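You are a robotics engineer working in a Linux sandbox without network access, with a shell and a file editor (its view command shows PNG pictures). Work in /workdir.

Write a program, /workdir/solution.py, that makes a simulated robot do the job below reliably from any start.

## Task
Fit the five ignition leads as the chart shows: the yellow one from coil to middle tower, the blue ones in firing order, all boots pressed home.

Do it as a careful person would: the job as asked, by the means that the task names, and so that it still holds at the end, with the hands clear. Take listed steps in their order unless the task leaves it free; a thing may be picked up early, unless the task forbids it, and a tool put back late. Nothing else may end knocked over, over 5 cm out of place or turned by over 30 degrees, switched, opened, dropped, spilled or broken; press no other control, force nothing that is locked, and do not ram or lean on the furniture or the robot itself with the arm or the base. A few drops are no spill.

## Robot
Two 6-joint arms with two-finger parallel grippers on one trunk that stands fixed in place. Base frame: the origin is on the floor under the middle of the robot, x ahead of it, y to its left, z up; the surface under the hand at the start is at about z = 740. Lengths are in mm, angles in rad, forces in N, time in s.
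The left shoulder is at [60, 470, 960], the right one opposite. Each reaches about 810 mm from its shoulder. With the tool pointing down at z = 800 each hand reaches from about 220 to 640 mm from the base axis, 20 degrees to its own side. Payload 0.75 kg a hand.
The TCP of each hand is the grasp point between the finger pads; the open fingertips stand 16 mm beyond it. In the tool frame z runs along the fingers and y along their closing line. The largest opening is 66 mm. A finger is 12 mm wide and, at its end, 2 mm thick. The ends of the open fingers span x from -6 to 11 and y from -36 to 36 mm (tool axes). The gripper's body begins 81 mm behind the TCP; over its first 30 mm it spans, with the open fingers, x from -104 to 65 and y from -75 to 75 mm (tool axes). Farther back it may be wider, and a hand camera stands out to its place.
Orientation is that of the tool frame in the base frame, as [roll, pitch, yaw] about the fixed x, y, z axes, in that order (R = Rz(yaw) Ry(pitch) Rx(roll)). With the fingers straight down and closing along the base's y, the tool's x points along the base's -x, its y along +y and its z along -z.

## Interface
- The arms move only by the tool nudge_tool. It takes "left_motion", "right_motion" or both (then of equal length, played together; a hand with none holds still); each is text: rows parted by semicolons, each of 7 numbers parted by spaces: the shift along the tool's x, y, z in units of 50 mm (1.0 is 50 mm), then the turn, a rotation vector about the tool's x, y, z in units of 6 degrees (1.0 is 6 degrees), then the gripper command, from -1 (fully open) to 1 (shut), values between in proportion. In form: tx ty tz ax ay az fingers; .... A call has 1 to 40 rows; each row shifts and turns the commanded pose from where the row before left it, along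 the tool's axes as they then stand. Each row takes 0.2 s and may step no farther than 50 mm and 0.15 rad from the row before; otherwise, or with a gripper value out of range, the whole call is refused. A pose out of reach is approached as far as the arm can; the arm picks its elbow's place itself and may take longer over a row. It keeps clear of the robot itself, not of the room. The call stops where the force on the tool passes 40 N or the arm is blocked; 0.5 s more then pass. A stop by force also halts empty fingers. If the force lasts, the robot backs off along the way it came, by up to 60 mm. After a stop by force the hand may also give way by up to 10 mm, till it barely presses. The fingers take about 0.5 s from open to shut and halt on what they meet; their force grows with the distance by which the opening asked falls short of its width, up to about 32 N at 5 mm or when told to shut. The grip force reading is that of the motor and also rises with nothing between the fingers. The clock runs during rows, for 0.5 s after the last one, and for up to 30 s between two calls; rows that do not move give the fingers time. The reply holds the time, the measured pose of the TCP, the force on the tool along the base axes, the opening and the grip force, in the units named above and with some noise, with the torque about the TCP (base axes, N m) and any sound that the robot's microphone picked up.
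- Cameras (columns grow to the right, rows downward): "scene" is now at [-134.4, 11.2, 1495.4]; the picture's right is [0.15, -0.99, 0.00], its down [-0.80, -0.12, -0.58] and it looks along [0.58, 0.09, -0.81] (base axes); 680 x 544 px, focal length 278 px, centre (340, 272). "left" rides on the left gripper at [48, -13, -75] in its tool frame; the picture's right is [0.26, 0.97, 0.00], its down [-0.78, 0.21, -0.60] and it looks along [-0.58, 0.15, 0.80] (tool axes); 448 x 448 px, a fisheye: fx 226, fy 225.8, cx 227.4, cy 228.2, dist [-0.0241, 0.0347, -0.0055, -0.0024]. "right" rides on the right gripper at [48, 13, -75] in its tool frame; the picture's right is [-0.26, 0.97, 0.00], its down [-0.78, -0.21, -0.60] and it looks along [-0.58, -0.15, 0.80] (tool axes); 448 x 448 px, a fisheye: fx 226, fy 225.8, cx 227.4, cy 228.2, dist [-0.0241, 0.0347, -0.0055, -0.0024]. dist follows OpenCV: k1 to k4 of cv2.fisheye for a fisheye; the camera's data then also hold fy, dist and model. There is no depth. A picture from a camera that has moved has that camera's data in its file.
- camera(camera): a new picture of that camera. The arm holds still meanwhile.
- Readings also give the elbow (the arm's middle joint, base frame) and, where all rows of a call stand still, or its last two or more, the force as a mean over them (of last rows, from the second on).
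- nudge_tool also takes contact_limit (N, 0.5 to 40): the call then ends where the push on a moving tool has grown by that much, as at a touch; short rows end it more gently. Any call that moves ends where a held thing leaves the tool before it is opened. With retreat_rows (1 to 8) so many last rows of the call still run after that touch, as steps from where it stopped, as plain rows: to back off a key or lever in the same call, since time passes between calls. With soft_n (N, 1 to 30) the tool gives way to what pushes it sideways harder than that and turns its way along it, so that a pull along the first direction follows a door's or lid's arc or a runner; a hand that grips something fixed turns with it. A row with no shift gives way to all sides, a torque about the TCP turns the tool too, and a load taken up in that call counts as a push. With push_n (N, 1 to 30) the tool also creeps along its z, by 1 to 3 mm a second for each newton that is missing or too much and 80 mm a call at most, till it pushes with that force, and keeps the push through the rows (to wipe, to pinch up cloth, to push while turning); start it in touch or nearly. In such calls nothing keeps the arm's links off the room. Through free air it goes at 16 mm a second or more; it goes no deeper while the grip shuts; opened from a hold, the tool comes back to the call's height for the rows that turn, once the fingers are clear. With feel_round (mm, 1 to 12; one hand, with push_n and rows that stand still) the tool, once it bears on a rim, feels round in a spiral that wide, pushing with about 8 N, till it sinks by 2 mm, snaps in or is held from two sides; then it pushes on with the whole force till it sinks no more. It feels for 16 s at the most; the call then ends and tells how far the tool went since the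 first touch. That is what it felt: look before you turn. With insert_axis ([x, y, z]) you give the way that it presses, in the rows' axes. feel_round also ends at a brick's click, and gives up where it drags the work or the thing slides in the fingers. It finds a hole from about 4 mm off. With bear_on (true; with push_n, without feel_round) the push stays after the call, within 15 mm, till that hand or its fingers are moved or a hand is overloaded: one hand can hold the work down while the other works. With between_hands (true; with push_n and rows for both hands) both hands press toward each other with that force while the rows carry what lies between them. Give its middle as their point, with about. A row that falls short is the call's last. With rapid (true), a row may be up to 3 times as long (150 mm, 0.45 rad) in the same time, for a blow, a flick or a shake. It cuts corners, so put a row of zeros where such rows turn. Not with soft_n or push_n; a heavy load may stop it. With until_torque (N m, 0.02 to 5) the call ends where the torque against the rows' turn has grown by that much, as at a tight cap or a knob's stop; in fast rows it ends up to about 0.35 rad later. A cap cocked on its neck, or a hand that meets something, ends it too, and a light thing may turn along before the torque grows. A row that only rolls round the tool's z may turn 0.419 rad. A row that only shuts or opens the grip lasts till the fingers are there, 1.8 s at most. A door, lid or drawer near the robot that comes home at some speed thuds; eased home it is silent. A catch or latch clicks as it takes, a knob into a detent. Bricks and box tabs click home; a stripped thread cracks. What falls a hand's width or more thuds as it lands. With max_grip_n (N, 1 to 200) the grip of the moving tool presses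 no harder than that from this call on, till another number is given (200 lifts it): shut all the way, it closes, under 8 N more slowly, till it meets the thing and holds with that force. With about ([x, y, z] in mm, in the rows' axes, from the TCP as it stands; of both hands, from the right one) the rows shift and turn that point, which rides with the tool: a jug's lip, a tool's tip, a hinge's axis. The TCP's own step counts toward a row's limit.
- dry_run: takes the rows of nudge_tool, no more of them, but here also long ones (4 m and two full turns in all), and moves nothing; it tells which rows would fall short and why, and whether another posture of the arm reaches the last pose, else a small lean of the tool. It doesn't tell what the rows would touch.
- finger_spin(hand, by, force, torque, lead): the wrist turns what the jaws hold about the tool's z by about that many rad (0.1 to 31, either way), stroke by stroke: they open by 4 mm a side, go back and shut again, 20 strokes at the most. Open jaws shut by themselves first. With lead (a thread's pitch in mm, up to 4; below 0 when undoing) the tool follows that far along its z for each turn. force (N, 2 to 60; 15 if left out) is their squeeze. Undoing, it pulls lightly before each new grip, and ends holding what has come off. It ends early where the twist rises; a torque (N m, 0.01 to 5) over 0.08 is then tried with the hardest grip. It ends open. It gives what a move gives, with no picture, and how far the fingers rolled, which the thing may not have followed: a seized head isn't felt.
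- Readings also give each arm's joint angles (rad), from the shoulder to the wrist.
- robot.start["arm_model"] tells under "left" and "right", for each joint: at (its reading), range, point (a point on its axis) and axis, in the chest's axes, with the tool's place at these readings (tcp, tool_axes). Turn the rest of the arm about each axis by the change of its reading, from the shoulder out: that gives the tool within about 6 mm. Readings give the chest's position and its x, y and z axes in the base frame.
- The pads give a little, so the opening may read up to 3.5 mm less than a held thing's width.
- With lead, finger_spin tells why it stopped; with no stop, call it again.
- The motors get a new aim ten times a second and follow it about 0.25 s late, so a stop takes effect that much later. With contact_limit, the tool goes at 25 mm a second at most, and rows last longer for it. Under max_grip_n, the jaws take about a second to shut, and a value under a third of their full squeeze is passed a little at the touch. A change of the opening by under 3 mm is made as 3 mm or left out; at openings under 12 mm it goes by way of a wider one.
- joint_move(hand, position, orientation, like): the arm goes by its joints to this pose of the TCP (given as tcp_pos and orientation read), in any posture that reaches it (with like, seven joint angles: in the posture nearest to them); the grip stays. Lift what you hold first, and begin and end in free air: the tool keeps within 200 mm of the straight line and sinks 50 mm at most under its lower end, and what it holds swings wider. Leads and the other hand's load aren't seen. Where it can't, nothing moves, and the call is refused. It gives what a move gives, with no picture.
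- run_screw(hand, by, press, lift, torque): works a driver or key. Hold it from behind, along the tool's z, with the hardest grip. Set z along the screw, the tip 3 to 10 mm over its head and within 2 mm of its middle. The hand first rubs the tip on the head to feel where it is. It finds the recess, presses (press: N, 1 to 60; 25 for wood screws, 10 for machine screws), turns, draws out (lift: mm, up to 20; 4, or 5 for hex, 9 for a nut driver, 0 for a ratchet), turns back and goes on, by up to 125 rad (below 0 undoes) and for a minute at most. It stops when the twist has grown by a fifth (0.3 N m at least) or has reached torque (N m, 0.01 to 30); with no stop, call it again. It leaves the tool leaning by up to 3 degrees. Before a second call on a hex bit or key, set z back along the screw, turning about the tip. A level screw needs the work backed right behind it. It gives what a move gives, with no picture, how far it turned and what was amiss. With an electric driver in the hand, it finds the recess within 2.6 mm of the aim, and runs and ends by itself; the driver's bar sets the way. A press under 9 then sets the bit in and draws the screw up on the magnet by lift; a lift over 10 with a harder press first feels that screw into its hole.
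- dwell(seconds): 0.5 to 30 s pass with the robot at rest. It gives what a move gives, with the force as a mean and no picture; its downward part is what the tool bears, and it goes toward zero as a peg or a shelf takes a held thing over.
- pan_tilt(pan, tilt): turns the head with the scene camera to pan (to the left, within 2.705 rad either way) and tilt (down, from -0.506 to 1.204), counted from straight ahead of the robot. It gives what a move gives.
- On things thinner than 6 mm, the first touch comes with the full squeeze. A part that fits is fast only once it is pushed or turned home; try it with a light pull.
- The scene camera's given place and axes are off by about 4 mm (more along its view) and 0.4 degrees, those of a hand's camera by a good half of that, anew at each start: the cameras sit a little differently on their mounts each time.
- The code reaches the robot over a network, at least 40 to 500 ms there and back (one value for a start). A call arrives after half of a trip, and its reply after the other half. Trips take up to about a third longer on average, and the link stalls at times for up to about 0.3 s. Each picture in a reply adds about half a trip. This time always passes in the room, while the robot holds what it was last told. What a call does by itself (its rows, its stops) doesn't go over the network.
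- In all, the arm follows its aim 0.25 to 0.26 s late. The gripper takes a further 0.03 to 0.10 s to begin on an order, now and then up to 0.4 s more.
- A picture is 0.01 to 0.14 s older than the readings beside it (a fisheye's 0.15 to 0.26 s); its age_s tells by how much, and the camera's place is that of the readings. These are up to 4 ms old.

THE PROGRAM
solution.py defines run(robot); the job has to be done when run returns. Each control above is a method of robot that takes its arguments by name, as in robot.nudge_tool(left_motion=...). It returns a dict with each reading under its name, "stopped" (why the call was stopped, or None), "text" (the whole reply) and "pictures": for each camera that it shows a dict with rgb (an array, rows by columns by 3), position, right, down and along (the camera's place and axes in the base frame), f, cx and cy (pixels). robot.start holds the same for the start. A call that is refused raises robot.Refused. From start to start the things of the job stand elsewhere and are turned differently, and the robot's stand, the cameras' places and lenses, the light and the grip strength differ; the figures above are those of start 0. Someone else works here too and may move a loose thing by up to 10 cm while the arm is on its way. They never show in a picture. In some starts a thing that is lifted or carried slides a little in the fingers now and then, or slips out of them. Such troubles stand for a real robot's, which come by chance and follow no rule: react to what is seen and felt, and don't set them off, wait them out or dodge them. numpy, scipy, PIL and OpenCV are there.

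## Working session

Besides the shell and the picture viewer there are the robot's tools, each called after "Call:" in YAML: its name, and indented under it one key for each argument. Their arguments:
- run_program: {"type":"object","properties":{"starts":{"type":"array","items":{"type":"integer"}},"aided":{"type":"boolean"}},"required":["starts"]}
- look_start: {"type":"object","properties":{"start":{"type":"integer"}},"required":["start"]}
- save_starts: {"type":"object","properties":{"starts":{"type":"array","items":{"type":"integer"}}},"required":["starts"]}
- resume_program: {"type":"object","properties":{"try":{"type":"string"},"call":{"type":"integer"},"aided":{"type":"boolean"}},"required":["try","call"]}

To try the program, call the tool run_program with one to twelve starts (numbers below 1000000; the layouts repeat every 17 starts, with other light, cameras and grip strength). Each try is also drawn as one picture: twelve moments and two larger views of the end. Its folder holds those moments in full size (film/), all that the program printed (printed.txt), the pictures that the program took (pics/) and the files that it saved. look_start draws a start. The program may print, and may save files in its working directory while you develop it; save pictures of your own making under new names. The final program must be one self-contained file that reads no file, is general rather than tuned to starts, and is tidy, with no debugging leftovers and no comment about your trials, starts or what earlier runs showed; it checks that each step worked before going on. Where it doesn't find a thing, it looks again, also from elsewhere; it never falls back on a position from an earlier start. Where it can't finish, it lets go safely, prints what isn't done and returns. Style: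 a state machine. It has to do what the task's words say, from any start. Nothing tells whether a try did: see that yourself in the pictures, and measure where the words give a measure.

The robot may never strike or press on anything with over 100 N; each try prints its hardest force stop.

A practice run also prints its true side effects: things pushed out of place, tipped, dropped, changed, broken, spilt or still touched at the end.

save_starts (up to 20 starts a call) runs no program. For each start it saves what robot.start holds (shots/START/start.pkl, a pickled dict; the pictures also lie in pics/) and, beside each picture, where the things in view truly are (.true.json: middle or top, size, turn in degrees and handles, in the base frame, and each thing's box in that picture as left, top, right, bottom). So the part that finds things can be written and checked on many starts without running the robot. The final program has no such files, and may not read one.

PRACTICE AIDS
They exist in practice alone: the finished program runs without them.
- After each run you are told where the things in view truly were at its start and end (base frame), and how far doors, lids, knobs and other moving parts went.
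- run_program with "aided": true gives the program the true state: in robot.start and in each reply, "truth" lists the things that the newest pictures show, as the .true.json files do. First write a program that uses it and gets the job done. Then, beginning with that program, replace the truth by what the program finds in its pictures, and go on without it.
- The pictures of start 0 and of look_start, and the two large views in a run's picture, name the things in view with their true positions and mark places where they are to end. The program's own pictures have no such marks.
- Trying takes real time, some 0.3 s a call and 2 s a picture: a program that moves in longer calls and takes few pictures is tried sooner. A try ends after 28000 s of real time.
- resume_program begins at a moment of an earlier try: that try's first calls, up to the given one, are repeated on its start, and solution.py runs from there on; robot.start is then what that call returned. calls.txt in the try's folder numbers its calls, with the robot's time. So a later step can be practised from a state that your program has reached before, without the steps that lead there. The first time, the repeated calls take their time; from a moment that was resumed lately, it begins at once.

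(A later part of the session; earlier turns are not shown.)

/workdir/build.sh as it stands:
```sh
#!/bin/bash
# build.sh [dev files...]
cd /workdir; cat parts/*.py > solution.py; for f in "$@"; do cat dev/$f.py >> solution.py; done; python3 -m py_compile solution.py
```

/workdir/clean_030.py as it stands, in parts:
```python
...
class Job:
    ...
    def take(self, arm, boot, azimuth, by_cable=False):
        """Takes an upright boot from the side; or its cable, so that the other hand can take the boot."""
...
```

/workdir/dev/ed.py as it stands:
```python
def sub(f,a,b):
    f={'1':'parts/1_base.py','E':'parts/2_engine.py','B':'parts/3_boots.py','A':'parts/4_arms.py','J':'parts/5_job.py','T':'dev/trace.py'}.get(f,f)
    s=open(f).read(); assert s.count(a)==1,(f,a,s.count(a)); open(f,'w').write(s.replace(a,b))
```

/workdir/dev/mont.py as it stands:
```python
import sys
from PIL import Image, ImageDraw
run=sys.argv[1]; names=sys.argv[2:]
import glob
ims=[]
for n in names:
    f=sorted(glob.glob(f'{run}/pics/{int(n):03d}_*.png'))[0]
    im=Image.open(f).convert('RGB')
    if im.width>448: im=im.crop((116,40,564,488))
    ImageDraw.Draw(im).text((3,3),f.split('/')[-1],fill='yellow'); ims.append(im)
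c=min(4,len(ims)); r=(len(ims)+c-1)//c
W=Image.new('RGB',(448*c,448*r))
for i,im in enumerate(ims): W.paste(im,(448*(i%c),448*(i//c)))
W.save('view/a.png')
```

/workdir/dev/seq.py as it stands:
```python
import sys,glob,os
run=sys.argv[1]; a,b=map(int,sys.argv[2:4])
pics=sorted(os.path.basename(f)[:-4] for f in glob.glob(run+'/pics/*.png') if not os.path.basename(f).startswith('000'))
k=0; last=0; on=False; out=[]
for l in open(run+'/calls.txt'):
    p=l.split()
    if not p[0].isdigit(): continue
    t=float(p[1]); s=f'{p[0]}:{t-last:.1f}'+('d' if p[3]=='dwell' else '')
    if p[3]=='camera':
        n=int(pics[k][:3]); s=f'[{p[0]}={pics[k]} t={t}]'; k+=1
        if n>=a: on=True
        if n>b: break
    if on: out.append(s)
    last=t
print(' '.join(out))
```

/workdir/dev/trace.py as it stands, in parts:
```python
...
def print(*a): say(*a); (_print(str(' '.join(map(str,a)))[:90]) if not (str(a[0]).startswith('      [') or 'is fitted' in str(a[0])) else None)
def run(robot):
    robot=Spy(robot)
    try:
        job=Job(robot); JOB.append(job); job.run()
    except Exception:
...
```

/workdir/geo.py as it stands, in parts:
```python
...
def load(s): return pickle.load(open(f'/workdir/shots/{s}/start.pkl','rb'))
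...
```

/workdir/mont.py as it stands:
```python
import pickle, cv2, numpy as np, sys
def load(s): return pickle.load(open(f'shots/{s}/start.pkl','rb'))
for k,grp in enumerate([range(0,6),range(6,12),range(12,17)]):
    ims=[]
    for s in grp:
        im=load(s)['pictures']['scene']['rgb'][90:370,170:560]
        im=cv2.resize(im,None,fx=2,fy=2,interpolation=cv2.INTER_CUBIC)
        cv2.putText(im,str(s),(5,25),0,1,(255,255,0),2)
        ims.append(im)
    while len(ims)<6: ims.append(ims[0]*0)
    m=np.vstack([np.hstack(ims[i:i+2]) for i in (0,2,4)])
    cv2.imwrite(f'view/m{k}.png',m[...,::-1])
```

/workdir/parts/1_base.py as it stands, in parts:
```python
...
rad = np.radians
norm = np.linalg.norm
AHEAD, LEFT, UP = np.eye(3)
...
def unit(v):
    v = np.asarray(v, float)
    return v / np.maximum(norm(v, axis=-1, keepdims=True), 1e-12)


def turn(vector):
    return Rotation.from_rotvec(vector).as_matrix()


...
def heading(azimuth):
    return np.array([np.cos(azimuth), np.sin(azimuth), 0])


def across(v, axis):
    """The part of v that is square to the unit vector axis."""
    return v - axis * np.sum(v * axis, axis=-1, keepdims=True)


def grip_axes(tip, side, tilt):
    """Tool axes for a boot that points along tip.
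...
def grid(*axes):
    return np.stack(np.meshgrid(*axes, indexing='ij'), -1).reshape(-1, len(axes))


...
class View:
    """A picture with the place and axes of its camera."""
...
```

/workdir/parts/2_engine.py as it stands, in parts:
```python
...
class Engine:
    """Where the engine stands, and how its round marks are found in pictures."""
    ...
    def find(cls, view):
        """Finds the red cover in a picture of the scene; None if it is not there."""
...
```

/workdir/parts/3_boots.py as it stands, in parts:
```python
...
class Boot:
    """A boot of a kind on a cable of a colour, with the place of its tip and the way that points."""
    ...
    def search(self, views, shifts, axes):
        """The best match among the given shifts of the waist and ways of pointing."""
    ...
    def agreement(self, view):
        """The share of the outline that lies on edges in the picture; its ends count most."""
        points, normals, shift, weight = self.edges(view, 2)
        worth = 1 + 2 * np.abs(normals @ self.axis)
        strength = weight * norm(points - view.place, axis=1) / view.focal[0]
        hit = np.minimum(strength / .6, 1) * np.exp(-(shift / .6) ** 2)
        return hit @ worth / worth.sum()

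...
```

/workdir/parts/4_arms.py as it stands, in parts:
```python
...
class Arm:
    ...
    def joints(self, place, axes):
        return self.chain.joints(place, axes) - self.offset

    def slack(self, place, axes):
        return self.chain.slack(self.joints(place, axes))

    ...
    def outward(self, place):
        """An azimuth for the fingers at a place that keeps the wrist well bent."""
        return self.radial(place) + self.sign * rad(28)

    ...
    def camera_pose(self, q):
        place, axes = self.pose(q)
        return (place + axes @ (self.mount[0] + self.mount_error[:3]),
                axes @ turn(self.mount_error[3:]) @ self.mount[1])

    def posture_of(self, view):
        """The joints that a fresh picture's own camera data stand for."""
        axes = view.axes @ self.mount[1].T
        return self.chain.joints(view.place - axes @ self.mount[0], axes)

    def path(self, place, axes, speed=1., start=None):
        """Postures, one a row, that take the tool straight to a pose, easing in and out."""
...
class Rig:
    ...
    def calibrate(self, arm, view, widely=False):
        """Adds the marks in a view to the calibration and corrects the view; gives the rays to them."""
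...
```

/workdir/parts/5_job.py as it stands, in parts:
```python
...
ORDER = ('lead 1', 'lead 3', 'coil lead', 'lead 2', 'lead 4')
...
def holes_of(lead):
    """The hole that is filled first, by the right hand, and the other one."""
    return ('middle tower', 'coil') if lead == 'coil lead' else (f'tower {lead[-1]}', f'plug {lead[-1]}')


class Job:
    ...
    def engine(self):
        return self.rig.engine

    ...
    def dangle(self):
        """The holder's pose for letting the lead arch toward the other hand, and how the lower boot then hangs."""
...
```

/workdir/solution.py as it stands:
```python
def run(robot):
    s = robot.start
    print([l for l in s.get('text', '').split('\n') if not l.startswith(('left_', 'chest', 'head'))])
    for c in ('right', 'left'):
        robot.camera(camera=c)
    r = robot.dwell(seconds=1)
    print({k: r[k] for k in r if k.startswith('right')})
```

View /workdir/view/a.png

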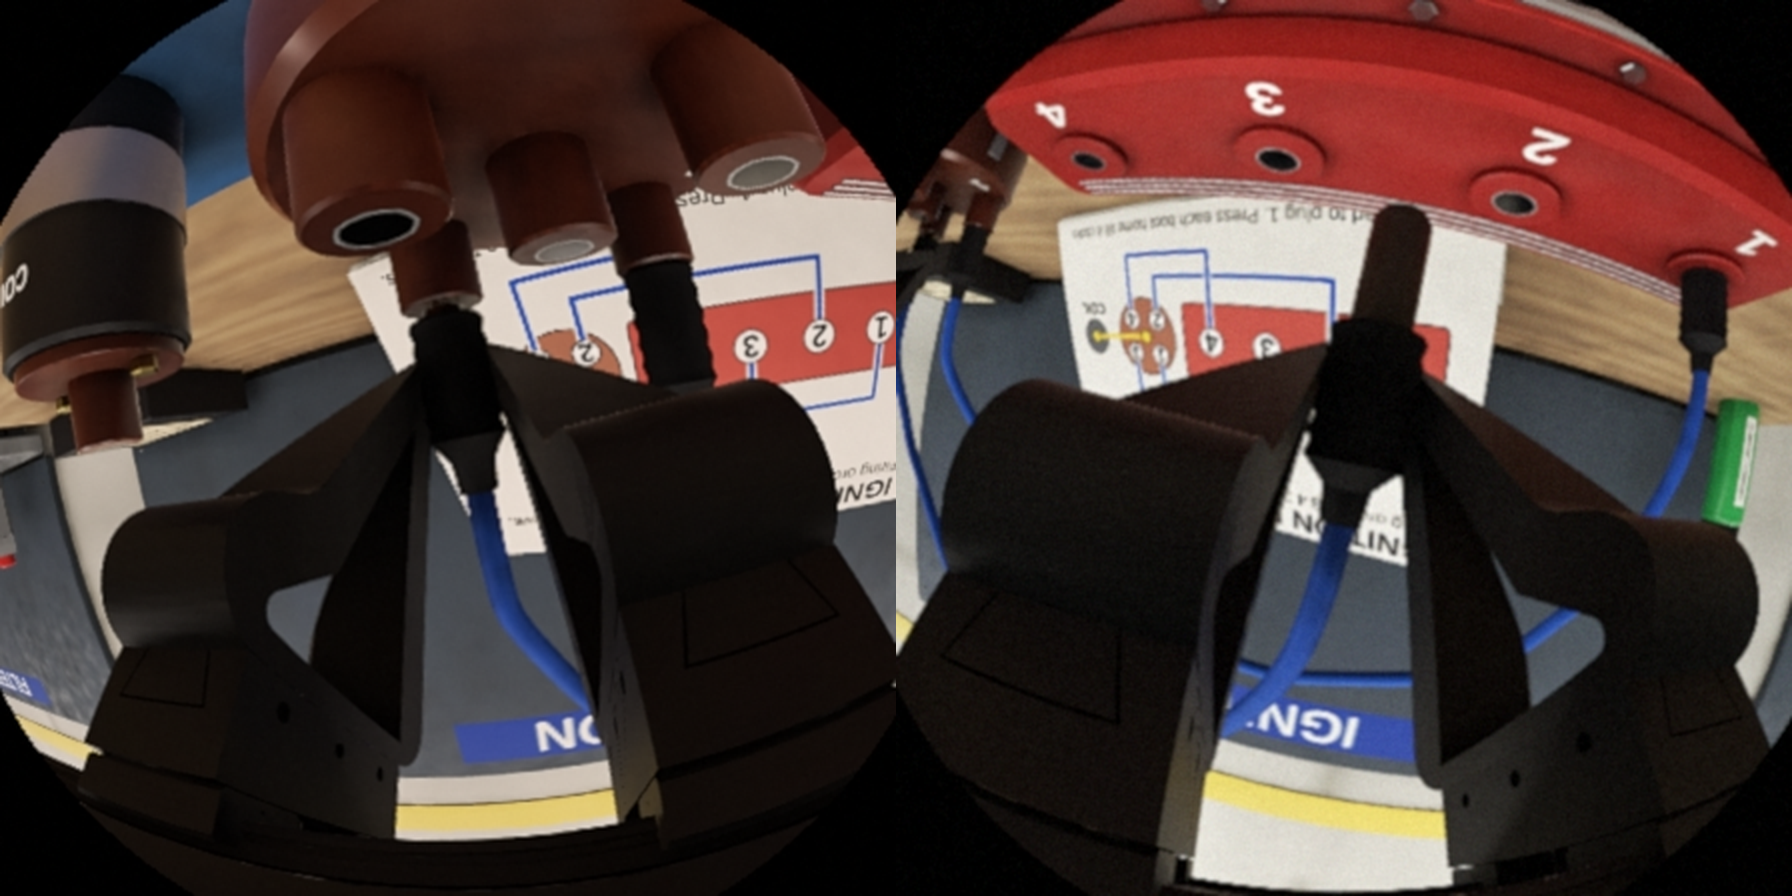

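```bash
cd /workdir && grep -B9 -A8 "\-0.44 -15.86" runs/029_start0/trace.txt | cut -c1-140; echo; grep -B6 -A8 "0.92 -18.33" runs/029_start12/trace.txt | cut -c1-140; echo; grep -B6 -A8 "0.86 -6.94" runs/028_start8/trace.txt | cut -c1-140
```

```text
== carry ['lead 1'] call 55 t 123.5
== seat_first ['lead 1'] call 57 t 130.7
   seat tower 1 0
   gauge [28.18 -1.76 17.27] 28.1 0.57
   spot tower 1 [(0.88, array([ 0.98, -0.15,  0.  ]))]
      nudge miss [ 0.25 -0.03 -1.01] F -0.0 [-0.3, 0.3, 4.8] [ 0.56 -0.17 -1.53] 
      nudge miss [0.34 0.26 2.59] F -0.0 [-4.1, 0.1, 8.4] [ 0.68  0.16 -1.93] 
      nudge miss [0.15 0.81 5.95] F 3.0 [-6.4, -3.0, 12.4] [ 0.72  0.72 -2.56] 
      nudge miss [0.25 0.69 6.03] F 9.0 [-7.2, -4.6, 21.6] [ 0.87  0.68 -3.47] 
      nudge miss [ -0.8   -0.44 -15.86] F 0 [23.3, 22.7, -17.2] [ -1.05  -0.7  -11.4 ] 
      nudge miss [-0.57 -0.68 -1.83] F -0.0 [1.1, 2.9, 4.1] [-0.19 -0.79 -2.35] 
      nudge miss [-0.46 -0.04  1.28] F -0.0 [-16.2, -14.6, 9.3] [-0.2  -0.02 -3.24] 
      nudge miss [-0.16  0.19  5.14] F 3.0 [-6.3, -2.4, 12.1] [ 0.39  0.27 -3.37] 
      nudge miss [-0.29 -0.33 -3.84] F 9.0 [-1.8, -2.3, 11.4] [ -0.12  -0.38 -13.37] 
   feel_in True nudges 14
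      nudge miss [0.22 0.22 2.94] F 4.0 [-2.0, -1.7, 11.7] [  0.27  -0.09 -13.42] 
      [76] ['heard: snap']
      nudge miss [0.82 0.3  2.28] F 9.0 [0.9, 0.7, 15.1] [  0.95  -0.1  -14.12] click

   gauge [38.9   0.43 30.57] 31.1 0.75
   spot plug 4 [(0.94, array([ 0.4 , -0.55,  0.  ]))]
      nudge miss [ 0.36  0.03 -0.18] F -0.0 [1.2, -0.7, 3.9] [ 0.53 -0.5  -1.03] 
      nudge miss [0.54 0.23 1.96] F -0.0 [2.0, -3.2, 6.6] [ 0.88 -0.22 -2.87] 
      nudge miss [0.53 0.23 5.63] F 3.0 [-5.8, 4.1, 12.2] [ 1.01 -0.15 -3.17] 
      nudge miss [0.64 0.43 6.34] F 9.0 [-6.6, 5.0, 19.5] [ 1.08 -0.06 -3.48] 
      nudge miss [ -0.94   0.92 -18.33] F 0 [21.5, -21.6, -17.6] [ -1.97   0.68 -14.31] 
      nudge miss [ 0.33 -0.07  1.02] F -0.0 [-11.6, 14.3, 4.8] [ 0.34 -0.62  0.19] 
      nudge miss [ 0.45 -0.76  4.34] F -0.0 [-5.2, 7.4, 6.3] [ 0.9  -1.47 -0.44] 
      nudge miss [ 0.03 -1.86  0.93] F 0 [6.2, -7.0, -7.8] [-0.06 -2.52  5.08] 
      nudge miss [0.27 0.59 0.51] F -0.0 [1.7, -1.6, 4.1] [-0.06  0.15 -0.34] 
      nudge miss [0.74 0.28 4.27] F -0.0 [0.1, 0.0, 6.6] [ 0.71 -0.25 -0.55] 
      nudge miss [-1.12  0.1  -1.44] F 0 [12.0, -16.1, -8.5] [-1.59 -0.32  2.69] 
      nudge miss [-0.02  0.04  0.82] F -0.0 [-12.5, 14.1, 4.8] [-1.44 -0.69 -0.04] 
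      nudge miss [ 1.19 -0.46  4.23] F -0.0 [2.8, -5.2, 6.0] [ 0.39 -1.33 -0.55] 

   spot plug 4 [(0.93, array([-1.42,  0.3 ,  0.  ]))]
      nudge miss [-0.81 -1.5   1.48] F -0.0 [1.8, -3.2, 4.6] [-0.5  -2.36 -0.24] 
      nudge miss [-0.81 -1.4   4.31] F -0.0 [-3.8, 7.1, 5.7] [-0.54 -2.21 -1.4 ] 
      nudge miss [-0.73 -0.16 -3.68] F 0 [2.7, -2.1, -4.9] [-1.4  -0.69 -0.4 ] 
      nudge miss [ 0.35 -1.01  2.59] F -0.0 [-7.7, 13.8, 5.7] [ 0.07 -0.68  0.87] 
      nudge miss [ 0.56 -2.04  4.78] F -0.0 [2.2, -6.0, 5.3] [ 1.06 -1.56 -0.93] 
      nudge miss [-2.16  0.86 -6.94] F 0 [16.7, -24.5, -14.1] [-3.65  0.04 -3.67] 
      nudge miss [-0.28 -1.96  3.56] F -0.0 [-1.8, 2.3, 5.1] [-0.59 -1.86  1.85] 
      nudge miss [ 0.78 -2.06  4.98] F -0.0 [0.9, 0.8, 4.1] [ 0.74 -1.55 -0.72] 
      nudge miss [-0.82  0.31 -1.17] F 0 [12.6, -20.1, -11.3] [-2.07  0.04  2.11] 
      nudge miss [-0.06  0.66 -0.33] F -0.0 [-10.6, 18.1, 5.4] [-2.47  0.49 -2.06] 
      nudge miss [-0.02  0.35  2.7 ] F -0.0 [-11.1, 14.0, 8.0] [-2.19  0.1  -3.02] 
      nudge miss [ 0.94 -0.56  6.69] F 3.0 [-4.4, 4.4, 12.5] [-0.49 -0.14 -3.01] 
      nudge miss [ 0.05  0.67 -6.28] F 9.0 [9.3, -11.4, 9.9] [ -2.43  -0.04 -17.02] 
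   feel_in True nudges 35
```

Call:
save_starts:
  starts: [108]

```text
shots/108: start.pkl, pics/000_scene.true.json, pics/000_right.true.json, pics/000_left.true.json
```

```bash
cd /workdir
cp clean_030.py solution.py; cat runs/030_start108/pics/850_left.json | head -c 700
```

```text
{"position": [222.5, 96.4, 883.0], "right": [0.2737, 0.9333, -0.2324], "down": [0.0222, 0.2354, 0.9716], "along": [0.9616, -0.2711, 0.0437], "f": 226.0, "cx": 227.4, "cy": 228.2, "fy": 225.8, "dist": [-0.0241, 0.0347, -0.0055, -0.0024], "model": "fisheye", "age_s": 0.223}
```

```bash
cd /workdir && cat > dev/recal.py <<'EOF'
"""rebuild the calibration of a run from its pictures"""
import sys,glob,json,pickle,os
sys.path.insert(0,'/workdir')
from solution import *
from PIL import Image
np.set_printoptions(precision=2,suppress=True,linewidth=200)
def pic(run,n):
    f=sorted(glob.glob(f'{run}/pics/{n:03d}_*.png'))[0]
    d=json.load(open(f[:-4]+'.json')); d['rgb']=np.array(Image.open(f).convert('RGB')); return d,f[:-4].split('_')[-1]
class Fake:
    def __init__(s,start): s.start=start
def look(J,run,n):
    d,side=pic(run,n); v=View(d)
    if side=='scene': return v
    arm=getattr(J,side); v.posture=arm.posture_of(v); v.place,v.axes=arm.camera_pose(v.posture); return v
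def recal(run,start):
    J=Job(Fake(pickle.load(open(f'shots/{start}/start.pkl','rb'))))
    ns=sorted(int(os.path.basename(f)[:3]) for f in glob.glob(run+'/pics/*.png'))[3:]
    J.rig.engine=Engine.find(look(J,run,ns[0]))
    for k,n in enumerate(ns[1:11]):
        J.rig.calibrate(J.left if k<5 else J.right,look(J,run,n),widely=k%5<2)
    return J
EOF
cat > dev/t1.py <<'EOF'
from recal import *
run='runs/030_start108'; J=recal(run,108); print(J.engine.state, np.degrees(J.left.offset))
J.seated=[h for l in ORDER[:4] for h in holes_of(l)]; J.holder=J.right; J.right.held=Boot('tower','blue',(26,0,19),(.85,0,.53))
lower=J.dangle()[2]; arm=J.left; az=arm.outward(lower.tip); print('lower',lower.waist,np.degrees(az))
for a,b in ((449,451),(476,478),(488,490),(827,829),(838,840),(850,852)):
    v=look(J,run,a); steps=np.linspace(-50,50,37)
    ways=[turn(l*unit(lower.waist-v.place))@lower.axis for l in rad([0,-12,12,-24,24])]
    f=lower.search([v],grid(steps,steps,steps[5:-5]),ways).fit([v],steady=rad(5))
    pair=[v,look(J,run,b)]; s=np.arange(-18,18.1,1.5)
    g=f.search(pair,grid(s,s,s/2),[f.axis]).fit(pair,steady=rad(2))
    print(a,f.waist,f.axis,round(f.likeness,2),'|',g.waist,g.axis,round(g.likeness,2), [round(float(g.agreement(x)),2) for x in pair])
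    for d in (0,-10,-20,10,20):
        axes=grip_axes(g.axis,heading(az+rad(d)),CABLE_DIP); place=g.at(g.length+28)
        print('    ',d,[round(arm.slack(p,axes),2) for p in (place-35*heading(az+rad(d)),place)],np.degrees(arm.joints(place,axes)),place)
print(np.degrees(arm.chain.low),np.degrees(arm.chain.high))
EOF
PYTHONPATH=dev python3 dev/t1.py
```

```text
Traceback (most recent call last):
  File "/workdir/dev/t1.py", line 1, in <module>
    from recal import *
  File "/workdir/dev/recal.py", line 4, in <module>
    from solution import *
  File "/workdir/solution.py", line 14, in <module>
    import cv2
ModuleNotFoundError: No module named 'cv2'
```

```bash
cd /workdir && python3 dev/t1.py
```

```text
[ 567.29 -234.24   -0.76   -0.01] [ 0.54 -0.13 -0.05  0.25  0.19 -1.22]
lower [380.    34.85 856.48] -25.288014087346678
449 [417.51  33.52 858.53] [ 0.06  0.07 -1.  ] 0.78 | [394.76  40.16 857.53] [ 0.    0.07 -1.  ] 0.95 [0.38, 0.46]
     0 [np.float64(0.45), np.float64(0.48)] [  65.48   30.76  112.22 -125.74   52.62  147.4 ] [394.75  36.65 908.41]
     -10 [np.float64(0.28), np.float64(0.31)] [  61.14   28.3   116.8  -143.23   47.46  157.17] [394.75  36.65 908.41]
     -20 [np.float64(0.09), np.float64(0.11)] [  55.99   26.78  119.41 -163.52   44.01  168.86] [394.75  36.65 908.41]
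     10 [np.float64(0.59), np.float64(0.62)] [  68.81   34.06  105.89 -111.3    59.07  139.46] [394.75  36.65 908.41]
     20 [np.float64(0.59), np.float64(0.56)] [ 71.1   38.11  97.99 -99.69  66.52 132.99] [394.75  36.65 908.41]
476 [383.    18.47 882.25] [-0.08 -0.38 -0.92] 0.98 | [381.76  19.29 881.94] [-0.06 -0.39 -0.92] 0.96 [0.67, 0.87]
     0 [np.float64(-0.1), np.float64(-0.08)] [  66.28   30.61  115.51 -133.23   61.6   179.49] [384.74  39.29 928.76]
     -10 [np.float64(0.06), np.float64(0.04)] [  62.39   30.84  119.31 -149.04   63.79 -172.73] [384.74  39.29 928.76]
     -20 [np.float64(0.16), np.float64(0.15)] [  57.63   31.8   121.49 -164.99   67.31 -166.51] [384.74  39.29 928.76]
     10 [np.float64(0.05), np.float64(0.07)] [  69.21   31.17  110.32 -117.97   61.31  170.75] [384.74  39.29 928.76]
     20 [np.float64(0.21), np.float64(0.23)] [  71.22   32.52  103.92 -103.85   63.11  161.88] [384.74  39.29 928.76]
488 [385.66  18.06 879.07] [-0.09 -0.38 -0.92] 1.0 | [383.45  19.21 878.83] [-0.08 -0.38 -0.92] 0.97 [0.75, 0.69]
     0 [np.float64(-0.1), np.float64(-0.08)] [  65.62   30.39  115.38 -133.73   59.59  179.55] [387.7   38.75 925.75]
     -10 [np.float64(0.07), np.float64(0.05)] [  61.74   30.64  119.11 -149.83   61.81 -172.22] [387.7   38.75 925.75]
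     -20 [np.float64(0.18), np.float64(0.16)] [  57.03   31.65  121.21 -165.89   65.45 -165.64] [387.7   38.75 925.75]
     10 [np.float64(0.06), np.float64(0.08)] [  68.58   30.95  110.24 -118.07   59.35  170.33] [387.7   38.75 925.75]
     20 [np.float64(0.22), np.float64(0.24)] [  70.64   32.34  103.83 -103.54   61.31  161.  ] [387.7   38.75 925.75]
827 [380.27  21.12 871.22] [-0.18 -0.34 -0.92] 0.91 | [378.33  22.26 871.1 ] [-0.18 -0.34 -0.92] 0.94 [0.66, 0.81]
     0 [np.float64(-0.09), np.float64(-0.07)] [  64.37   28.16  116.43 -134.31   52.33  179.18] [387.43  39.75 918.14]
     -10 [np.float64(0.09), np.float64(0.08)] [  60.46   28.44  120.03 -151.87   54.62 -170.64] [387.43  39.75 918.14]
     -20 [np.float64(0.13), np.float64(0.11)] [  55.84   29.58  121.98 -168.68   58.69 -162.51] [387.43  39.75 918.14]
     10 [np.float64(0.1), np.float64(0.12)] [  67.44   28.8   111.31 -116.85   52.5   167.87] [387.43  39.75 918.14]
     20 [np.float64(0.29), np.float64(0.32)] [  69.64   30.39  104.78 -100.71   55.34  156.77] [387.43  39.75 918.14]
838 [384.39  19.25 874.05] [-0.17 -0.35 -0.92] 0.95 | [377.96  21.95 873.44] [-0.17 -0.35 -0.92] 0.96 [0.77, 0.85]
     0 [np.float64(-0.09), np.float64(-0.07)] [  64.55   28.01  116.48 -134.12   52.77  179.23] [386.78  39.75 920.41]
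     -10 [np.float64(0.09), np.float64(0.07)] [  60.65   28.29  120.09 -151.55   55.05 -170.72] [386.78  39.75 920.41]
     -20 [np.float64(0.13), np.float64(0.12)] [  56.04   29.43  122.07 -168.29   59.1  -162.67] [386.78  39.75 920.41]
     10 [np.float64(0.1), np.float64(0.12)] [  67.6    28.64  111.36 -116.82   52.92  168.06] [386.78  39.75 920.41]
     20 [np.float64(0.29), np.float64(0.31)] [  69.78   30.22  104.85 -100.82   55.7   157.1 ] [386.78  39.75 920.41]
850 [422.97   5.8  884.34] [-0.13 -0.26 -0.96] 0.82 | [419.5    7.36 883.83] [-0.15 -0.28 -0.95] 0.84 [0.21, 0.05]
     0 [np.float64(0.07), np.float64(0.09)] [  60.56   30.06  107.55 -133.15   45.46  169.63] [427.39  21.41 932.22]
     -10 [np.float64(-0.02), np.float64(-0.04)] [  56.65   29.69  111.31 -153.11   45.8  -177.2 ] [427.39  21.41 932.22]
     -20 [np.float64(0.05), np.float64(0.04)] [  52.18   30.29  113.2  -172.43   48.58 -165.66] [427.39  21.41 932.22]
     10 [np.float64(0.29), np.float64(0.32)] [  63.72   31.46  102.03 -114.28   47.98  156.49] [427.39  21.41 932.22]
     20 [np.float64(0.49), np.float64(0.53)] [ 66.07  33.9   94.81 -98.06  53.22 144.91] [427.39  21.41 932.22]
[-175. -104.    2. -175. -105. -175.] [175.  70. 178. 175. 126. 175.]
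```

```bash
cd /workdir && cat > dev/h1.py <<'EOF'
from recal import *
def mk(d):
    v=View.__new__(View); v.__dict__.update(d); v.rgb=v.rgb.astype(np.float32); return v
def boot(e): return Boot(e['kind'],e['colour'],e['tip'],e['axis'],e['likeness'])
def cases():
    for f in sorted(glob.glob('runs/02[5789]_start*/log.pkl')):
        L=pickle.load(open(f,'rb')); w=None
        for e in L:
            if e['tag']=='watch': w=e
            if e['tag']=='hung': yield f[5:16],mk(w['view']),boot(w),mk(e['view']),boot(e)
if __name__=='__main__':
    for name,v,w,u,h in cases():
        ray=unit(h.waist-v.place); d=w.waist-h.waist
        base=np.degrees(np.arccos(ray@unit(h.waist-u.place)))
        print(name,h.kind,h.colour,'watch depth err %5.1f lat %4.1f like %.2f agr %.2f | hung like %.2f agr %.2f %.2f  parallax %.0f tilt %.0f'%(d@ray,norm(across(d,ray)),w.likeness,w.agreement(v),h.likeness,h.agreement(v),h.agreement(u),base,np.degrees(np.arccos(-h.axis[2]))))
EOF
python3 dev/h1.py
```

```text
025_start13 plug blue watch depth err   2.2 lat  0.2 like 1.00 agr 0.84 | hung like 1.00 agr 0.76 0.72  parallax 13 tilt 1
025_start13 plug blue watch depth err   2.6 lat  0.2 like 1.00 agr 0.89 | hung like 0.99 agr 0.77 0.77  parallax 13 tilt 2
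025_start13 tower yellow watch depth err   5.5 lat  0.3 like 0.97 agr 0.67 | hung like 0.98 agr 0.59 0.62  parallax 12 tilt 27
025_start13 tower yellow watch depth err   5.5 lat  0.3 like 0.90 agr 0.94 | hung like 0.84 agr 0.69 0.91  parallax 11 tilt 5
025_start13 plug blue watch depth err  -7.4 lat  1.9 like 0.98 agr 0.46 | hung like 0.97 agr 0.49 0.66  parallax 12 tilt 8
025_start13 tower blue watch depth err   2.5 lat  0.3 like 0.98 agr 0.78 | hung like 0.97 agr 0.76 0.70  parallax 14 tilt 9
025_start3/ plug blue watch depth err   3.7 lat  0.3 like 0.99 agr 0.81 | hung like 1.00 agr 0.73 0.72  parallax 14 tilt 0
025_start3/ plug blue watch depth err   1.8 lat  0.3 like 1.00 agr 0.87 | hung like 0.99 agr 0.83 0.76  parallax 12 tilt 1
025_start3/ tower yellow watch depth err   5.2 lat  0.4 like 0.94 agr 0.58 | hung like 0.97 agr 0.41 0.66  parallax 13 tilt 24
025_start3/ tower yellow watch depth err   3.9 lat  0.3 like 0.98 agr 0.92 | hung like 0.89 agr 0.77 0.89  parallax 10 tilt 4
025_start3/ tower blue watch depth err   1.7 lat  0.3 like 0.99 agr 0.70 | hung like 0.98 agr 0.54 0.80  parallax 12 tilt 8
025_start3/ tower blue watch depth err  -0.2 lat  0.2 like 0.99 agr 0.79 | hung like 0.95 agr 0.74 0.85  parallax 14 tilt 9
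025_start3/ plug blue watch depth err   2.9 lat  0.4 like 1.00 agr 0.87 | hung like 0.99 agr 0.79 0.89  parallax 11 tilt 1
025_start6/ plug blue watch depth err   2.7 lat  0.4 like 0.95 agr 0.73 | hung like 0.97 agr 0.61 0.71  parallax 14 tilt 2
025_start6/ plug blue watch depth err   2.0 lat  0.3 like 1.00 agr 0.66 | hung like 1.00 agr 0.56 0.66  parallax 15 tilt 7
025_start6/ tower yellow watch depth err   1.9 lat  0.6 like 0.99 agr 0.66 | hung like 0.99 agr 0.56 0.74  parallax 14 tilt 26
025_start6/ tower yellow watch depth err   1.7 lat  0.0 like 0.98 agr 0.93 | hung like 0.93 agr 0.90 0.88  parallax 10 tilt 7
025_start6/ plug blue watch depth err   3.4 lat  0.3 like 0.94 agr 0.78 | hung like 0.95 agr 0.72 0.87  parallax 13 tilt 1
025_start6/ tower blue watch depth err   2.9 lat  0.6 like 0.96 agr 0.85 | hung like 0.95 agr 0.71 0.50  parallax 14 tilt 8
025_start6/ plug blue watch depth err   1.4 lat  0.1 like 0.95 agr 0.72 | hung like 0.98 agr 0.72 0.83  parallax 12 tilt 2
025_start6/ plug blue watch depth err   0.9 lat  0.1 like 0.80 agr 0.93 | hung like 0.75 agr 0.91 0.88  parallax 10 tilt 7
025_start7/ plug blue watch depth err  -1.1 lat  0.2 like 1.00 agr 0.92 | hung like 1.00 agr 0.84 0.89  parallax 14 tilt 1
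025_start7/ plug blue watch depth err   1.4 lat  0.2 like 1.00 agr 0.79 | hung like 1.00 agr 0.75 0.91  parallax 13 tilt 1
025_start7/ tower yellow watch depth err   2.2 lat  0.0 like 0.97 agr 0.74 | hung like 0.97 agr 0.74 0.75  parallax 11 tilt 27
025_start7/ tower yellow watch depth err   4.4 lat  0.6 like 0.97 agr 0.90 | hung like 0.93 agr 0.76 0.92  parallax 11 tilt 4
027_start10 tower blue watch depth err   1.8 lat  0.2 like 0.98 agr 0.63 | hung like 0.97 agr 0.61 0.69  parallax 11 tilt 1
027_start10 tower blue watch depth err   2.4 lat  0.1 like 0.96 agr 0.63 | hung like 0.97 agr 0.58 0.73  parallax 12 tilt 3
027_start10 tower yellow watch depth err   2.8 lat  0.6 like 0.91 agr 0.62 | hung like 0.92 agr 0.46 0.65  parallax 13 tilt 26
027_start7/ plug blue watch depth err   1.8 lat  0.1 like 0.97 agr 0.92 | hung like 0.89 agr 0.89 0.82  parallax 13 tilt 2
027_start7/ plug blue watch depth err   0.9 lat  0.1 like 0.80 agr 0.79 | hung like 0.89 agr 0.76 0.91  parallax 12 tilt 2
027_start7/ tower yellow watch depth err   1.9 lat  0.1 like 0.99 agr 0.70 | hung like 0.99 agr 0.69 0.75  parallax 13 tilt 27
027_start7/ tower yellow watch depth err   4.0 lat  0.6 like 0.93 agr 0.88 | hung like 0.84 agr 0.70 0.91  parallax 10 tilt 4
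027_start7/ tower blue watch depth err   1.6 lat  0.1 like 0.98 agr 0.61 | hung like 0.95 agr 0.59 0.60  parallax 10 tilt 3
027_start7/ tower blue watch depth err   2.6 lat  0.2 like 0.85 agr 0.77 | hung like 0.88 agr 0.75 0.59  parallax 13 tilt 9
027_start7/ plug blue watch depth err   2.0 lat  0.4 like 0.94 agr 0.78 | hung like 0.97 agr 0.65 0.81  parallax 12 tilt 2
027_start7/ plug blue watch depth err   4.7 lat  0.6 like 0.79 agr 0.88 | hung like 0.82 agr 0.80 0.94  parallax 11 tilt 6
027_start9/ plug blue watch depth err   2.2 lat  0.0 like 0.99 agr 0.68 | hung like 1.00 agr 0.67 0.71  parallax 11 tilt 2
027_start9/ tower blue watch depth err   2.5 lat  0.1 like 0.97 agr 0.82 | hung like 0.98 agr 0.80 0.69  parallax 12 tilt 3
027_start9/ tower yellow watch depth err   2.6 lat  0.2 like 0.96 agr 0.62 | hung like 0.97 agr 0.58 0.73  parallax 12 tilt 26
027_start9/ tower yellow watch depth err   3.5 lat  0.4 like 0.98 agr 0.94 | hung like 0.97 agr 0.72 0.88  parallax 9 tilt 9
027_start9/ tower blue watch depth err   1.5 lat  0.0 like 1.00 agr 0.75 | hung like 0.99 agr 0.73 0.61  parallax 11 tilt 5
027_start9/ tower blue watch depth err   2.5 lat  0.1 like 1.00 agr 0.91 | hung like 1.00 agr 0.80 0.82  parallax 12 tilt 8
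028_start10 tower blue watch depth err   2.5 lat  0.1 like 0.98 agr 0.64 | hung like 0.96 agr 0.62 0.70  parallax 11 tilt 1
028_start10 tower blue watch depth err   3.2 lat  0.2 like 0.98 agr 0.66 | hung like 0.98 agr 0.61 0.70  parallax 12 tilt 3
028_start10 tower yellow watch depth err   3.3 lat  0.4 like 0.93 agr 0.59 | hung like 0.94 agr 0.48 0.64  parallax 12 tilt 25
028_start10 tower yellow watch depth err   4.2 lat  0.3 like 0.95 agr 0.90 | hung like 0.96 agr 0.73 0.87  parallax 9 tilt 12
028_start10 plug blue watch depth err -51.5 lat  8.0 like 0.75 agr 0.16 | hung like 0.93 agr 0.30 0.52  parallax 7 tilt 2
028_start10 tower blue watch depth err   0.3 lat  0.1 like 0.94 agr 0.88 | hung like 0.96 agr 0.86 0.82  parallax 13 tilt 9
028_start11 plug blue watch depth err   0.2 lat  0.1 like 0.99 agr 0.67 | hung like 0.98 agr 0.64 0.65  parallax 12 tilt 2
028_start11 tower blue watch depth err   2.5 lat  0.3 like 0.98 agr 0.72 | hung like 0.99 agr 0.61 0.72  parallax 8 tilt 3
028_start11 tower yellow watch depth err   5.1 lat  0.4 like 0.99 agr 0.71 | hung like 1.00 agr 0.57 0.73  parallax 13 tilt 26
028_start11 tower yellow watch depth err   4.6 lat  0.3 like 0.95 agr 0.94 | hung like 0.92 agr 0.79 0.86  parallax 10 tilt 6
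028_start11 tower blue watch depth err   4.9 lat  0.6 like 1.00 agr 0.67 | hung like 0.97 agr 0.44 0.61  parallax 13 tilt 4
028_start11 tower blue watch depth err   2.7 lat  0.3 like 0.88 agr 0.60 | hung like 0.93 agr 0.54 0.71  parallax 16 tilt 9
028_start16 plug blue watch depth err   2.0 lat  0.2 like 0.99 agr 0.65 | hung like 0.99 agr 0.65 0.77  parallax 12 tilt 1
028_start16 tower blue watch depth err   3.5 lat  0.2 like 1.00 agr 0.70 | hung like 1.00 agr 0.61 0.73  parallax 13 tilt 4
028_start16 tower yellow watch depth err   2.5 lat  0.3 like 1.00 agr 0.59 | hung like 0.97 agr 0.52 0.76  parallax 12 tilt 26
028_start16 tower yellow watch depth err   4.4 lat  0.2 like 0.91 agr 0.95 | hung like 0.85 agr 0.85 0.89  parallax 11 tilt 8
028_start16 plug blue watch depth err   1.9 lat  0.1 like 0.97 agr 0.84 | hung like 0.95 agr 0.82 0.76  parallax 12 tilt 1
028_start16 tower blue watch depth err   1.1 lat  0.2 like 0.98 agr 0.72 | hung like 0.98 agr 0.72 0.88  parallax 15 tilt 9
028_start8/ plug blue watch depth err  -0.0 lat  0.1 like 1.00 agr 0.80 | hung like 0.99 agr 0.78 0.69  parallax 12 tilt 1
028_start8/ plug blue watch depth err   0.9 lat  0.4 like 1.00 agr 0.91 | hung like 0.90 agr 0.75 0.64  parallax 11 tilt 1
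028_start8/ tower yellow watch depth err   1.3 lat  0.2 like 0.96 agr 0.67 | hung like 0.98 agr 0.66 0.59  parallax 11 tilt 27
028_start8/ tower yellow watch depth err   2.1 lat  0.2 like 0.96 agr 0.95 | hung like 0.92 agr 0.87 0.79  parallax 10 tilt 6
028_start8/ tower blue watch depth err   2.3 lat  0.1 like 0.95 agr 0.65 | hung like 0.97 agr 0.61 0.61  parallax 13 tilt 3
028_start8/ plug blue watch depth err   0.5 lat  0.2 like 0.84 agr 0.75 | hung like 0.91 agr 0.73 0.87  parallax 14 tilt 3
028_start8/ tower blue watch depth err   3.0 lat  0.5 like 0.92 agr 0.64 | hung like 0.89 agr 0.52 0.54  parallax 11 tilt 4
029_start0/ tower blue watch depth err   4.8 lat  0.3 like 0.96 agr 0.59 | hung like 0.98 agr 0.47 0.60  parallax 12 tilt 2
029_start0/ tower blue watch depth err   5.1 lat  0.4 like 0.99 agr 0.58 | hung like 1.00 agr 0.50 0.64  parallax 12 tilt 3
029_start0/ tower yellow watch depth err   1.5 lat  0.3 like 0.96 agr 0.75 | hung like 0.97 agr 0.69 0.69  parallax 11 tilt 26
029_start0/ tower yellow watch depth err   7.0 lat  0.4 like 0.90 agr 0.90 | hung like 0.94 agr 0.67 0.89  parallax 11 tilt 5
029_start0/ tower blue watch depth err   2.9 lat  0.2 like 0.91 agr 0.55 | hung like 0.96 agr 0.47 0.57  parallax 14 tilt 4
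029_start0/ tower blue watch depth err   4.8 lat  0.4 like 1.00 agr 0.62 | hung like 0.99 agr 0.49 0.57  parallax 16 tilt 7
029_start0/ plug blue watch depth err   1.8 lat  0.3 like 1.00 agr 0.92 | hung like 0.88 agr 0.85 0.88  parallax 13 tilt 3
029_start12 plug blue watch depth err  -0.4 lat  0.1 like 0.85 agr 0.81 | hung like 0.89 agr 0.80 0.58  parallax 11 tilt 2
029_start12 plug blue watch depth err   1.9 lat  0.1 like 0.98 agr 0.86 | hung like 0.98 agr 0.85 0.77  parallax 12 tilt 1
029_start12 tower yellow watch depth err   2.3 lat  0.1 like 0.96 agr 0.74 | hung like 0.98 agr 0.72 0.72  parallax 10 tilt 26
029_start12 tower yellow watch depth err   3.1 lat  0.4 like 0.95 agr 0.88 | hung like 0.95 agr 0.71 0.87  parallax 10 tilt 10
029_start12 tower blue watch depth err   2.3 lat  0.2 like 0.99 agr 0.73 | hung like 0.99 agr 0.66 0.74  parallax 12 tilt 3
029_start12 tower blue watch depth err   2.7 lat  0.2 like 0.84 agr 0.44 | hung like 0.88 agr 0.41 0.69  parallax 15 tilt 9
029_start14 plug blue watch depth err   1.3 lat  0.2 like 0.99 agr 0.67 | hung like 1.00 agr 0.63 0.69  parallax 11 tilt 2
029_start14 plug blue watch depth err   1.3 lat  0.1 like 0.89 agr 0.66 | hung like 0.93 agr 0.64 0.69  parallax 12 tilt 1
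029_start14 tower yellow watch depth err   2.8 lat  0.0 like 0.94 agr 0.53 | hung like 0.97 agr 0.51 0.78  parallax 12 tilt 26
029_start14 tower yellow watch depth err   5.9 lat  0.4 like 0.92 agr 0.97 | hung like 0.89 agr 0.79 0.89  parallax 11 tilt 10
029_start14 tower blue watch depth err   5.5 lat  0.2 like 0.97 agr 0.59 | hung like 0.97 agr 0.58 0.60  parallax 11 tilt 2
029_start14 tower blue watch depth err   2.7 lat  0.3 like 0.93 agr 0.78 | hung like 0.94 agr 0.69 0.77  parallax 15 tilt 8
029_start15 tower blue watch depth err   3.4 lat  0.1 like 0.98 agr 0.80 | hung like 0.99 agr 0.74 0.75  parallax 10 tilt 3
029_start15 plug blue watch depth err   2.0 lat  0.2 like 1.00 agr 0.88 | hung like 0.87 agr 0.82 0.80  parallax 12 tilt 1
029_start15 tower yellow watch depth err   2.0 lat  0.2 like 0.95 agr 0.76 | hung like 0.96 agr 0.67 0.68  parallax 10 tilt 26
029_start15 tower yellow watch depth err   3.1 lat  0.4 like 0.92 agr 0.94 | hung like 0.91 agr 0.79 0.93  parallax 11 tilt 7
029_start15 plug blue watch depth err   1.8 lat  0.2 like 1.00 agr 0.88 | hung like 0.87 agr 0.85 0.86  parallax 11 tilt 1
029_start15 tower blue watch depth err   2.4 lat  0.3 like 0.93 agr 0.83 | hung like 0.97 agr 0.77 0.78  parallax 16 tilt 8
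029_start15 plug blue watch depth err   2.7 lat  0.2 like 0.94 agr 0.86 | hung like 0.97 agr 0.79 0.89  parallax 10 tilt 2
```

```bash
cd /workdir && PYTHONPATH=dev python3 - <<'EOF'
from ed import sub
sub('B', '''def find_lying(boot, views, table, reach):''', '''def find_in_air(boot, views, shifts, ways, steady):
    """Looks for a boot among shifts and ways of pointing; the outline decides between nearer and farther ones."""
    depths = shifts @ unit(boot.waist - views[0].place)
    fits = [boot.search(views, layer, ways).fit(views, steady=steady)
            for layer in np.array_split(shifts[np.argsort(depths)], 7)]
    for fit in fits:
        fit.likeness = (fit.likeness + np.mean([fit.agreement(view) for view in views])) / 2
    return max(fits, key=lambda fit: fit.likeness)


def find_lying(boot, views, table, reach):''')
EOF
./build.sh; cat > dev/h2.py <<'EOF'
from h1 import *
import time
rng=np.random.default_rng(0)
def stage1(b,v,reach=50):
    steps=np.linspace(-reach,reach,37)
    ways=[turn(l*unit(b.waist-v.place))@b.axis for l in rad([0,-12,12,-24,24])]
    return find_in_air(b,[v],grid(steps,steps,steps[5:-5]),ways,rad(5))
def stage2(f,pair):
    ray=unit(f.waist-pair[0].place); s=np.arange(-9,9.1,1.5)
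    return find_in_air(f,pair,grid(np.arange(-45,45.1,1.5),s,s)@np.array([ray,unit(np.cross(UP,ray)),UP]),[f.axis],rad(2))
run='runs/030_start108'; J=recal(run,108)
J.seated=[h for l in ORDER[:4] for h in holes_of(l)]; J.holder=J.right; J.right.held=Boot('tower','blue',(26,0,19),(.85,0,.53))
lower=J.dangle()[2]
for a,b in ((449,451),(476,478),(488,490),(827,829),(838,840),(850,852)):
    v=look(J,run,a); t=time.time(); f=stage1(lower,v); g=stage2(f,[v,look(J,run,b)])
    print(a,f.waist,round(f.likeness,2),g.waist,g.axis,round(g.likeness,2),round(time.time()-t,1))
R=[]
for name,v,w,u,h in cases():
    ax=unit(h.axis+rng.normal(0,.1,3)) if h.colour=='yellow' else -UP
    p=Boot(h.kind,h.colour,h.waist+rng.uniform(-25,25,3)+norm(h.tip-h.waist)*ax,ax)
    f=stage1(p,v); g=stage2(f,[v,u]); r=norm(f.waist-h.waist),f.likeness,norm(g.waist-h.waist),g.likeness,np.degrees(norm(g.axis-h.axis)); R.append(r)
    if r[0]>9 or r[2]>1.5 or r[1]<.7 or r[3]<.7: print(name,h.kind,h.colour,np.array(r))
print(np.percentile(R,[0,5,50,95,100],axis=0))
EOF
python3 dev/h2.py
```

```text
449 [389.71  41.32 858.7 ] 0.88 [392.72  40.56 857.91] [-0.05  0.06 -1.  ] 0.73 1.0
476 [382.37  18.78 882.27] 0.88 [381.67  19.33 881.94] [-0.06 -0.39 -0.92] 0.87 1.0
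488 [384.12  18.78 879.16] 0.93 [383.71  19.08 878.86] [-0.08 -0.38 -0.92] 0.85 1.0
827 [379.59  21.46 871.3 ] 0.87 [378.54  22.16 871.13] [-0.17 -0.34 -0.92] 0.84 1.0
838 [378.97  21.32 873.41] 0.9 [378.05  21.91 873.44] [-0.18 -0.35 -0.92] 0.89 1.0
850 [381.49  20.7  879.87] 0.93 [402.65  12.8  881.74] [-0.16 -0.34 -0.93] 0.56 1.0
028_start10 plug blue [2.22 0.59 0.21 0.68 2.18]
028_start8/ tower yellow [0.59 0.8  2.04 0.8  9.87]
029_start12 tower blue [3.68 0.64 0.27 0.72 2.5 ]
[[0.24 0.59 0.   0.68 0.  ]
 [0.43 0.75 0.01 0.74 0.02]
 [2.05 0.86 0.11 0.85 0.27]
 [4.74 0.95 0.5  0.9  2.76]
 [6.48 0.96 2.04 0.93 9.87]]
```

```bash
cd /workdir && for s in 103 104; do ls runs/030_start$s/pics | grep png | sed 's/.png//' | tr '\n' ' ' | cut -c1-2000; echo; done; python3 dev/seq.py runs/030_start108 34 65; python3 dev/mont.py runs/030_start108 34 37 39 60
```

```text
000_left 000_right 000_scene 002_scene 004_left 007_left 009_left 012_left 015_left 019_right 021_right 024_right 027_right 030_right 033_scene 036_right 038_right 058_left 060_left 062_left 071_right 117_right 121_left 139_left 141_scene 143_right 145_right 162_left 164_left 166_left 173_right 203_right 206_left 226_left 228_scene 230_right 237_scene 239_right 241_right 257_left 259_left 261_left 267_right 303_right 310_right 312_right 314_right 325_right 350_right 352_scene 354_left 356_left 372_right 374_right 376_right 382_right 406_right 409_left 434_left 436_scene 438_left 440_left 458_right 460_right 462_right 473_right 530_right 533_left 554_left 557_left 560_right 562_right 

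000_left 000_right 000_scene 002_scene 004_left 007_left 009_left 012_left 015_left 019_right 021_right 024_right 027_right 030_right 033_scene 036_right 038_right 057_left 059_left 062_left 072_right 098_right 102_left 121_left 124_scene 126_right 128_right 145_left 147_left 149_left 152_left 154_left 156_left 158_left 165_right 179_right 183_left 200_left 202_scene 204_right 206_right 223_left 225_left 227_left 237_right 277_right 284_right 286_right 288_right 290_right 292_right 294_right 304_right 306_right 308_right 310_right 312_right 322_right 347_right 350_scene 352_left 354_left 371_right 373_right 375_right 381_right 402_right 405_left 423_left 425_scene 427_left 429_left 445_right 447_right 449_right 456_right 491_right 495_left 573_left 576_left 579_right 581_right 

[26=034_scene t=67.2] 27:8.8 [28=037_left t=76.3] 29:2.1 [30=039_left t=78.7] 31:1.9 32:1.4 33:1.3 34:1.4 35:1.3 36:1.4 37:1.3 38:1.4 39:1.7 40:2.7 41:1.7d 42:1.7 43:2.4 44:1.6 45:4.8 [46=060_scene t=107.0] 47:8.6 [48=063_right t=115.9] 49:2.1 [50=065_right t=118.3] 51:1.9 52:1.4 53:1.1 54:1.4 55:1.5 56:1.4 57:1.3 58:1.4 59:2.0 60:2.6 61:4.3 62:8.8 63:1.7 64:5.5
```

View /workdir/view/a.png

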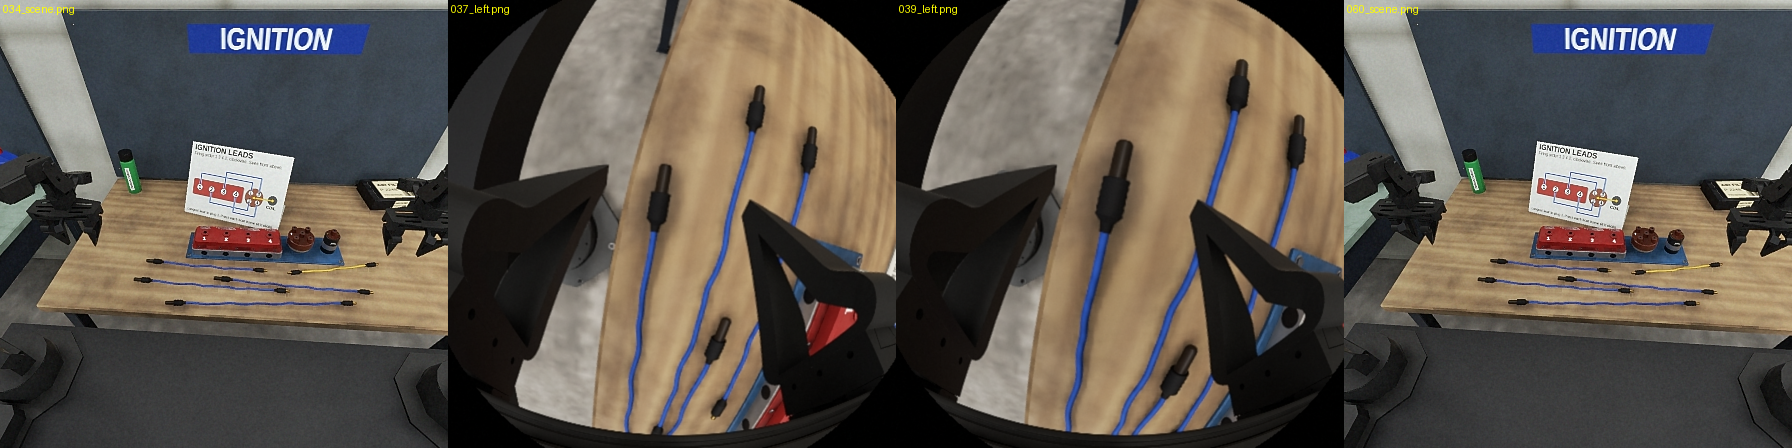

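```bash
cd /workdir && python3 dev/mont.py runs/030_start103 228 230 239 241; cp view/a.png view/b.png; python3 dev/mont.py runs/030_start104 147 149 152 158 284 286 288 290 294 304 308 312
```

```text
(no output)
```

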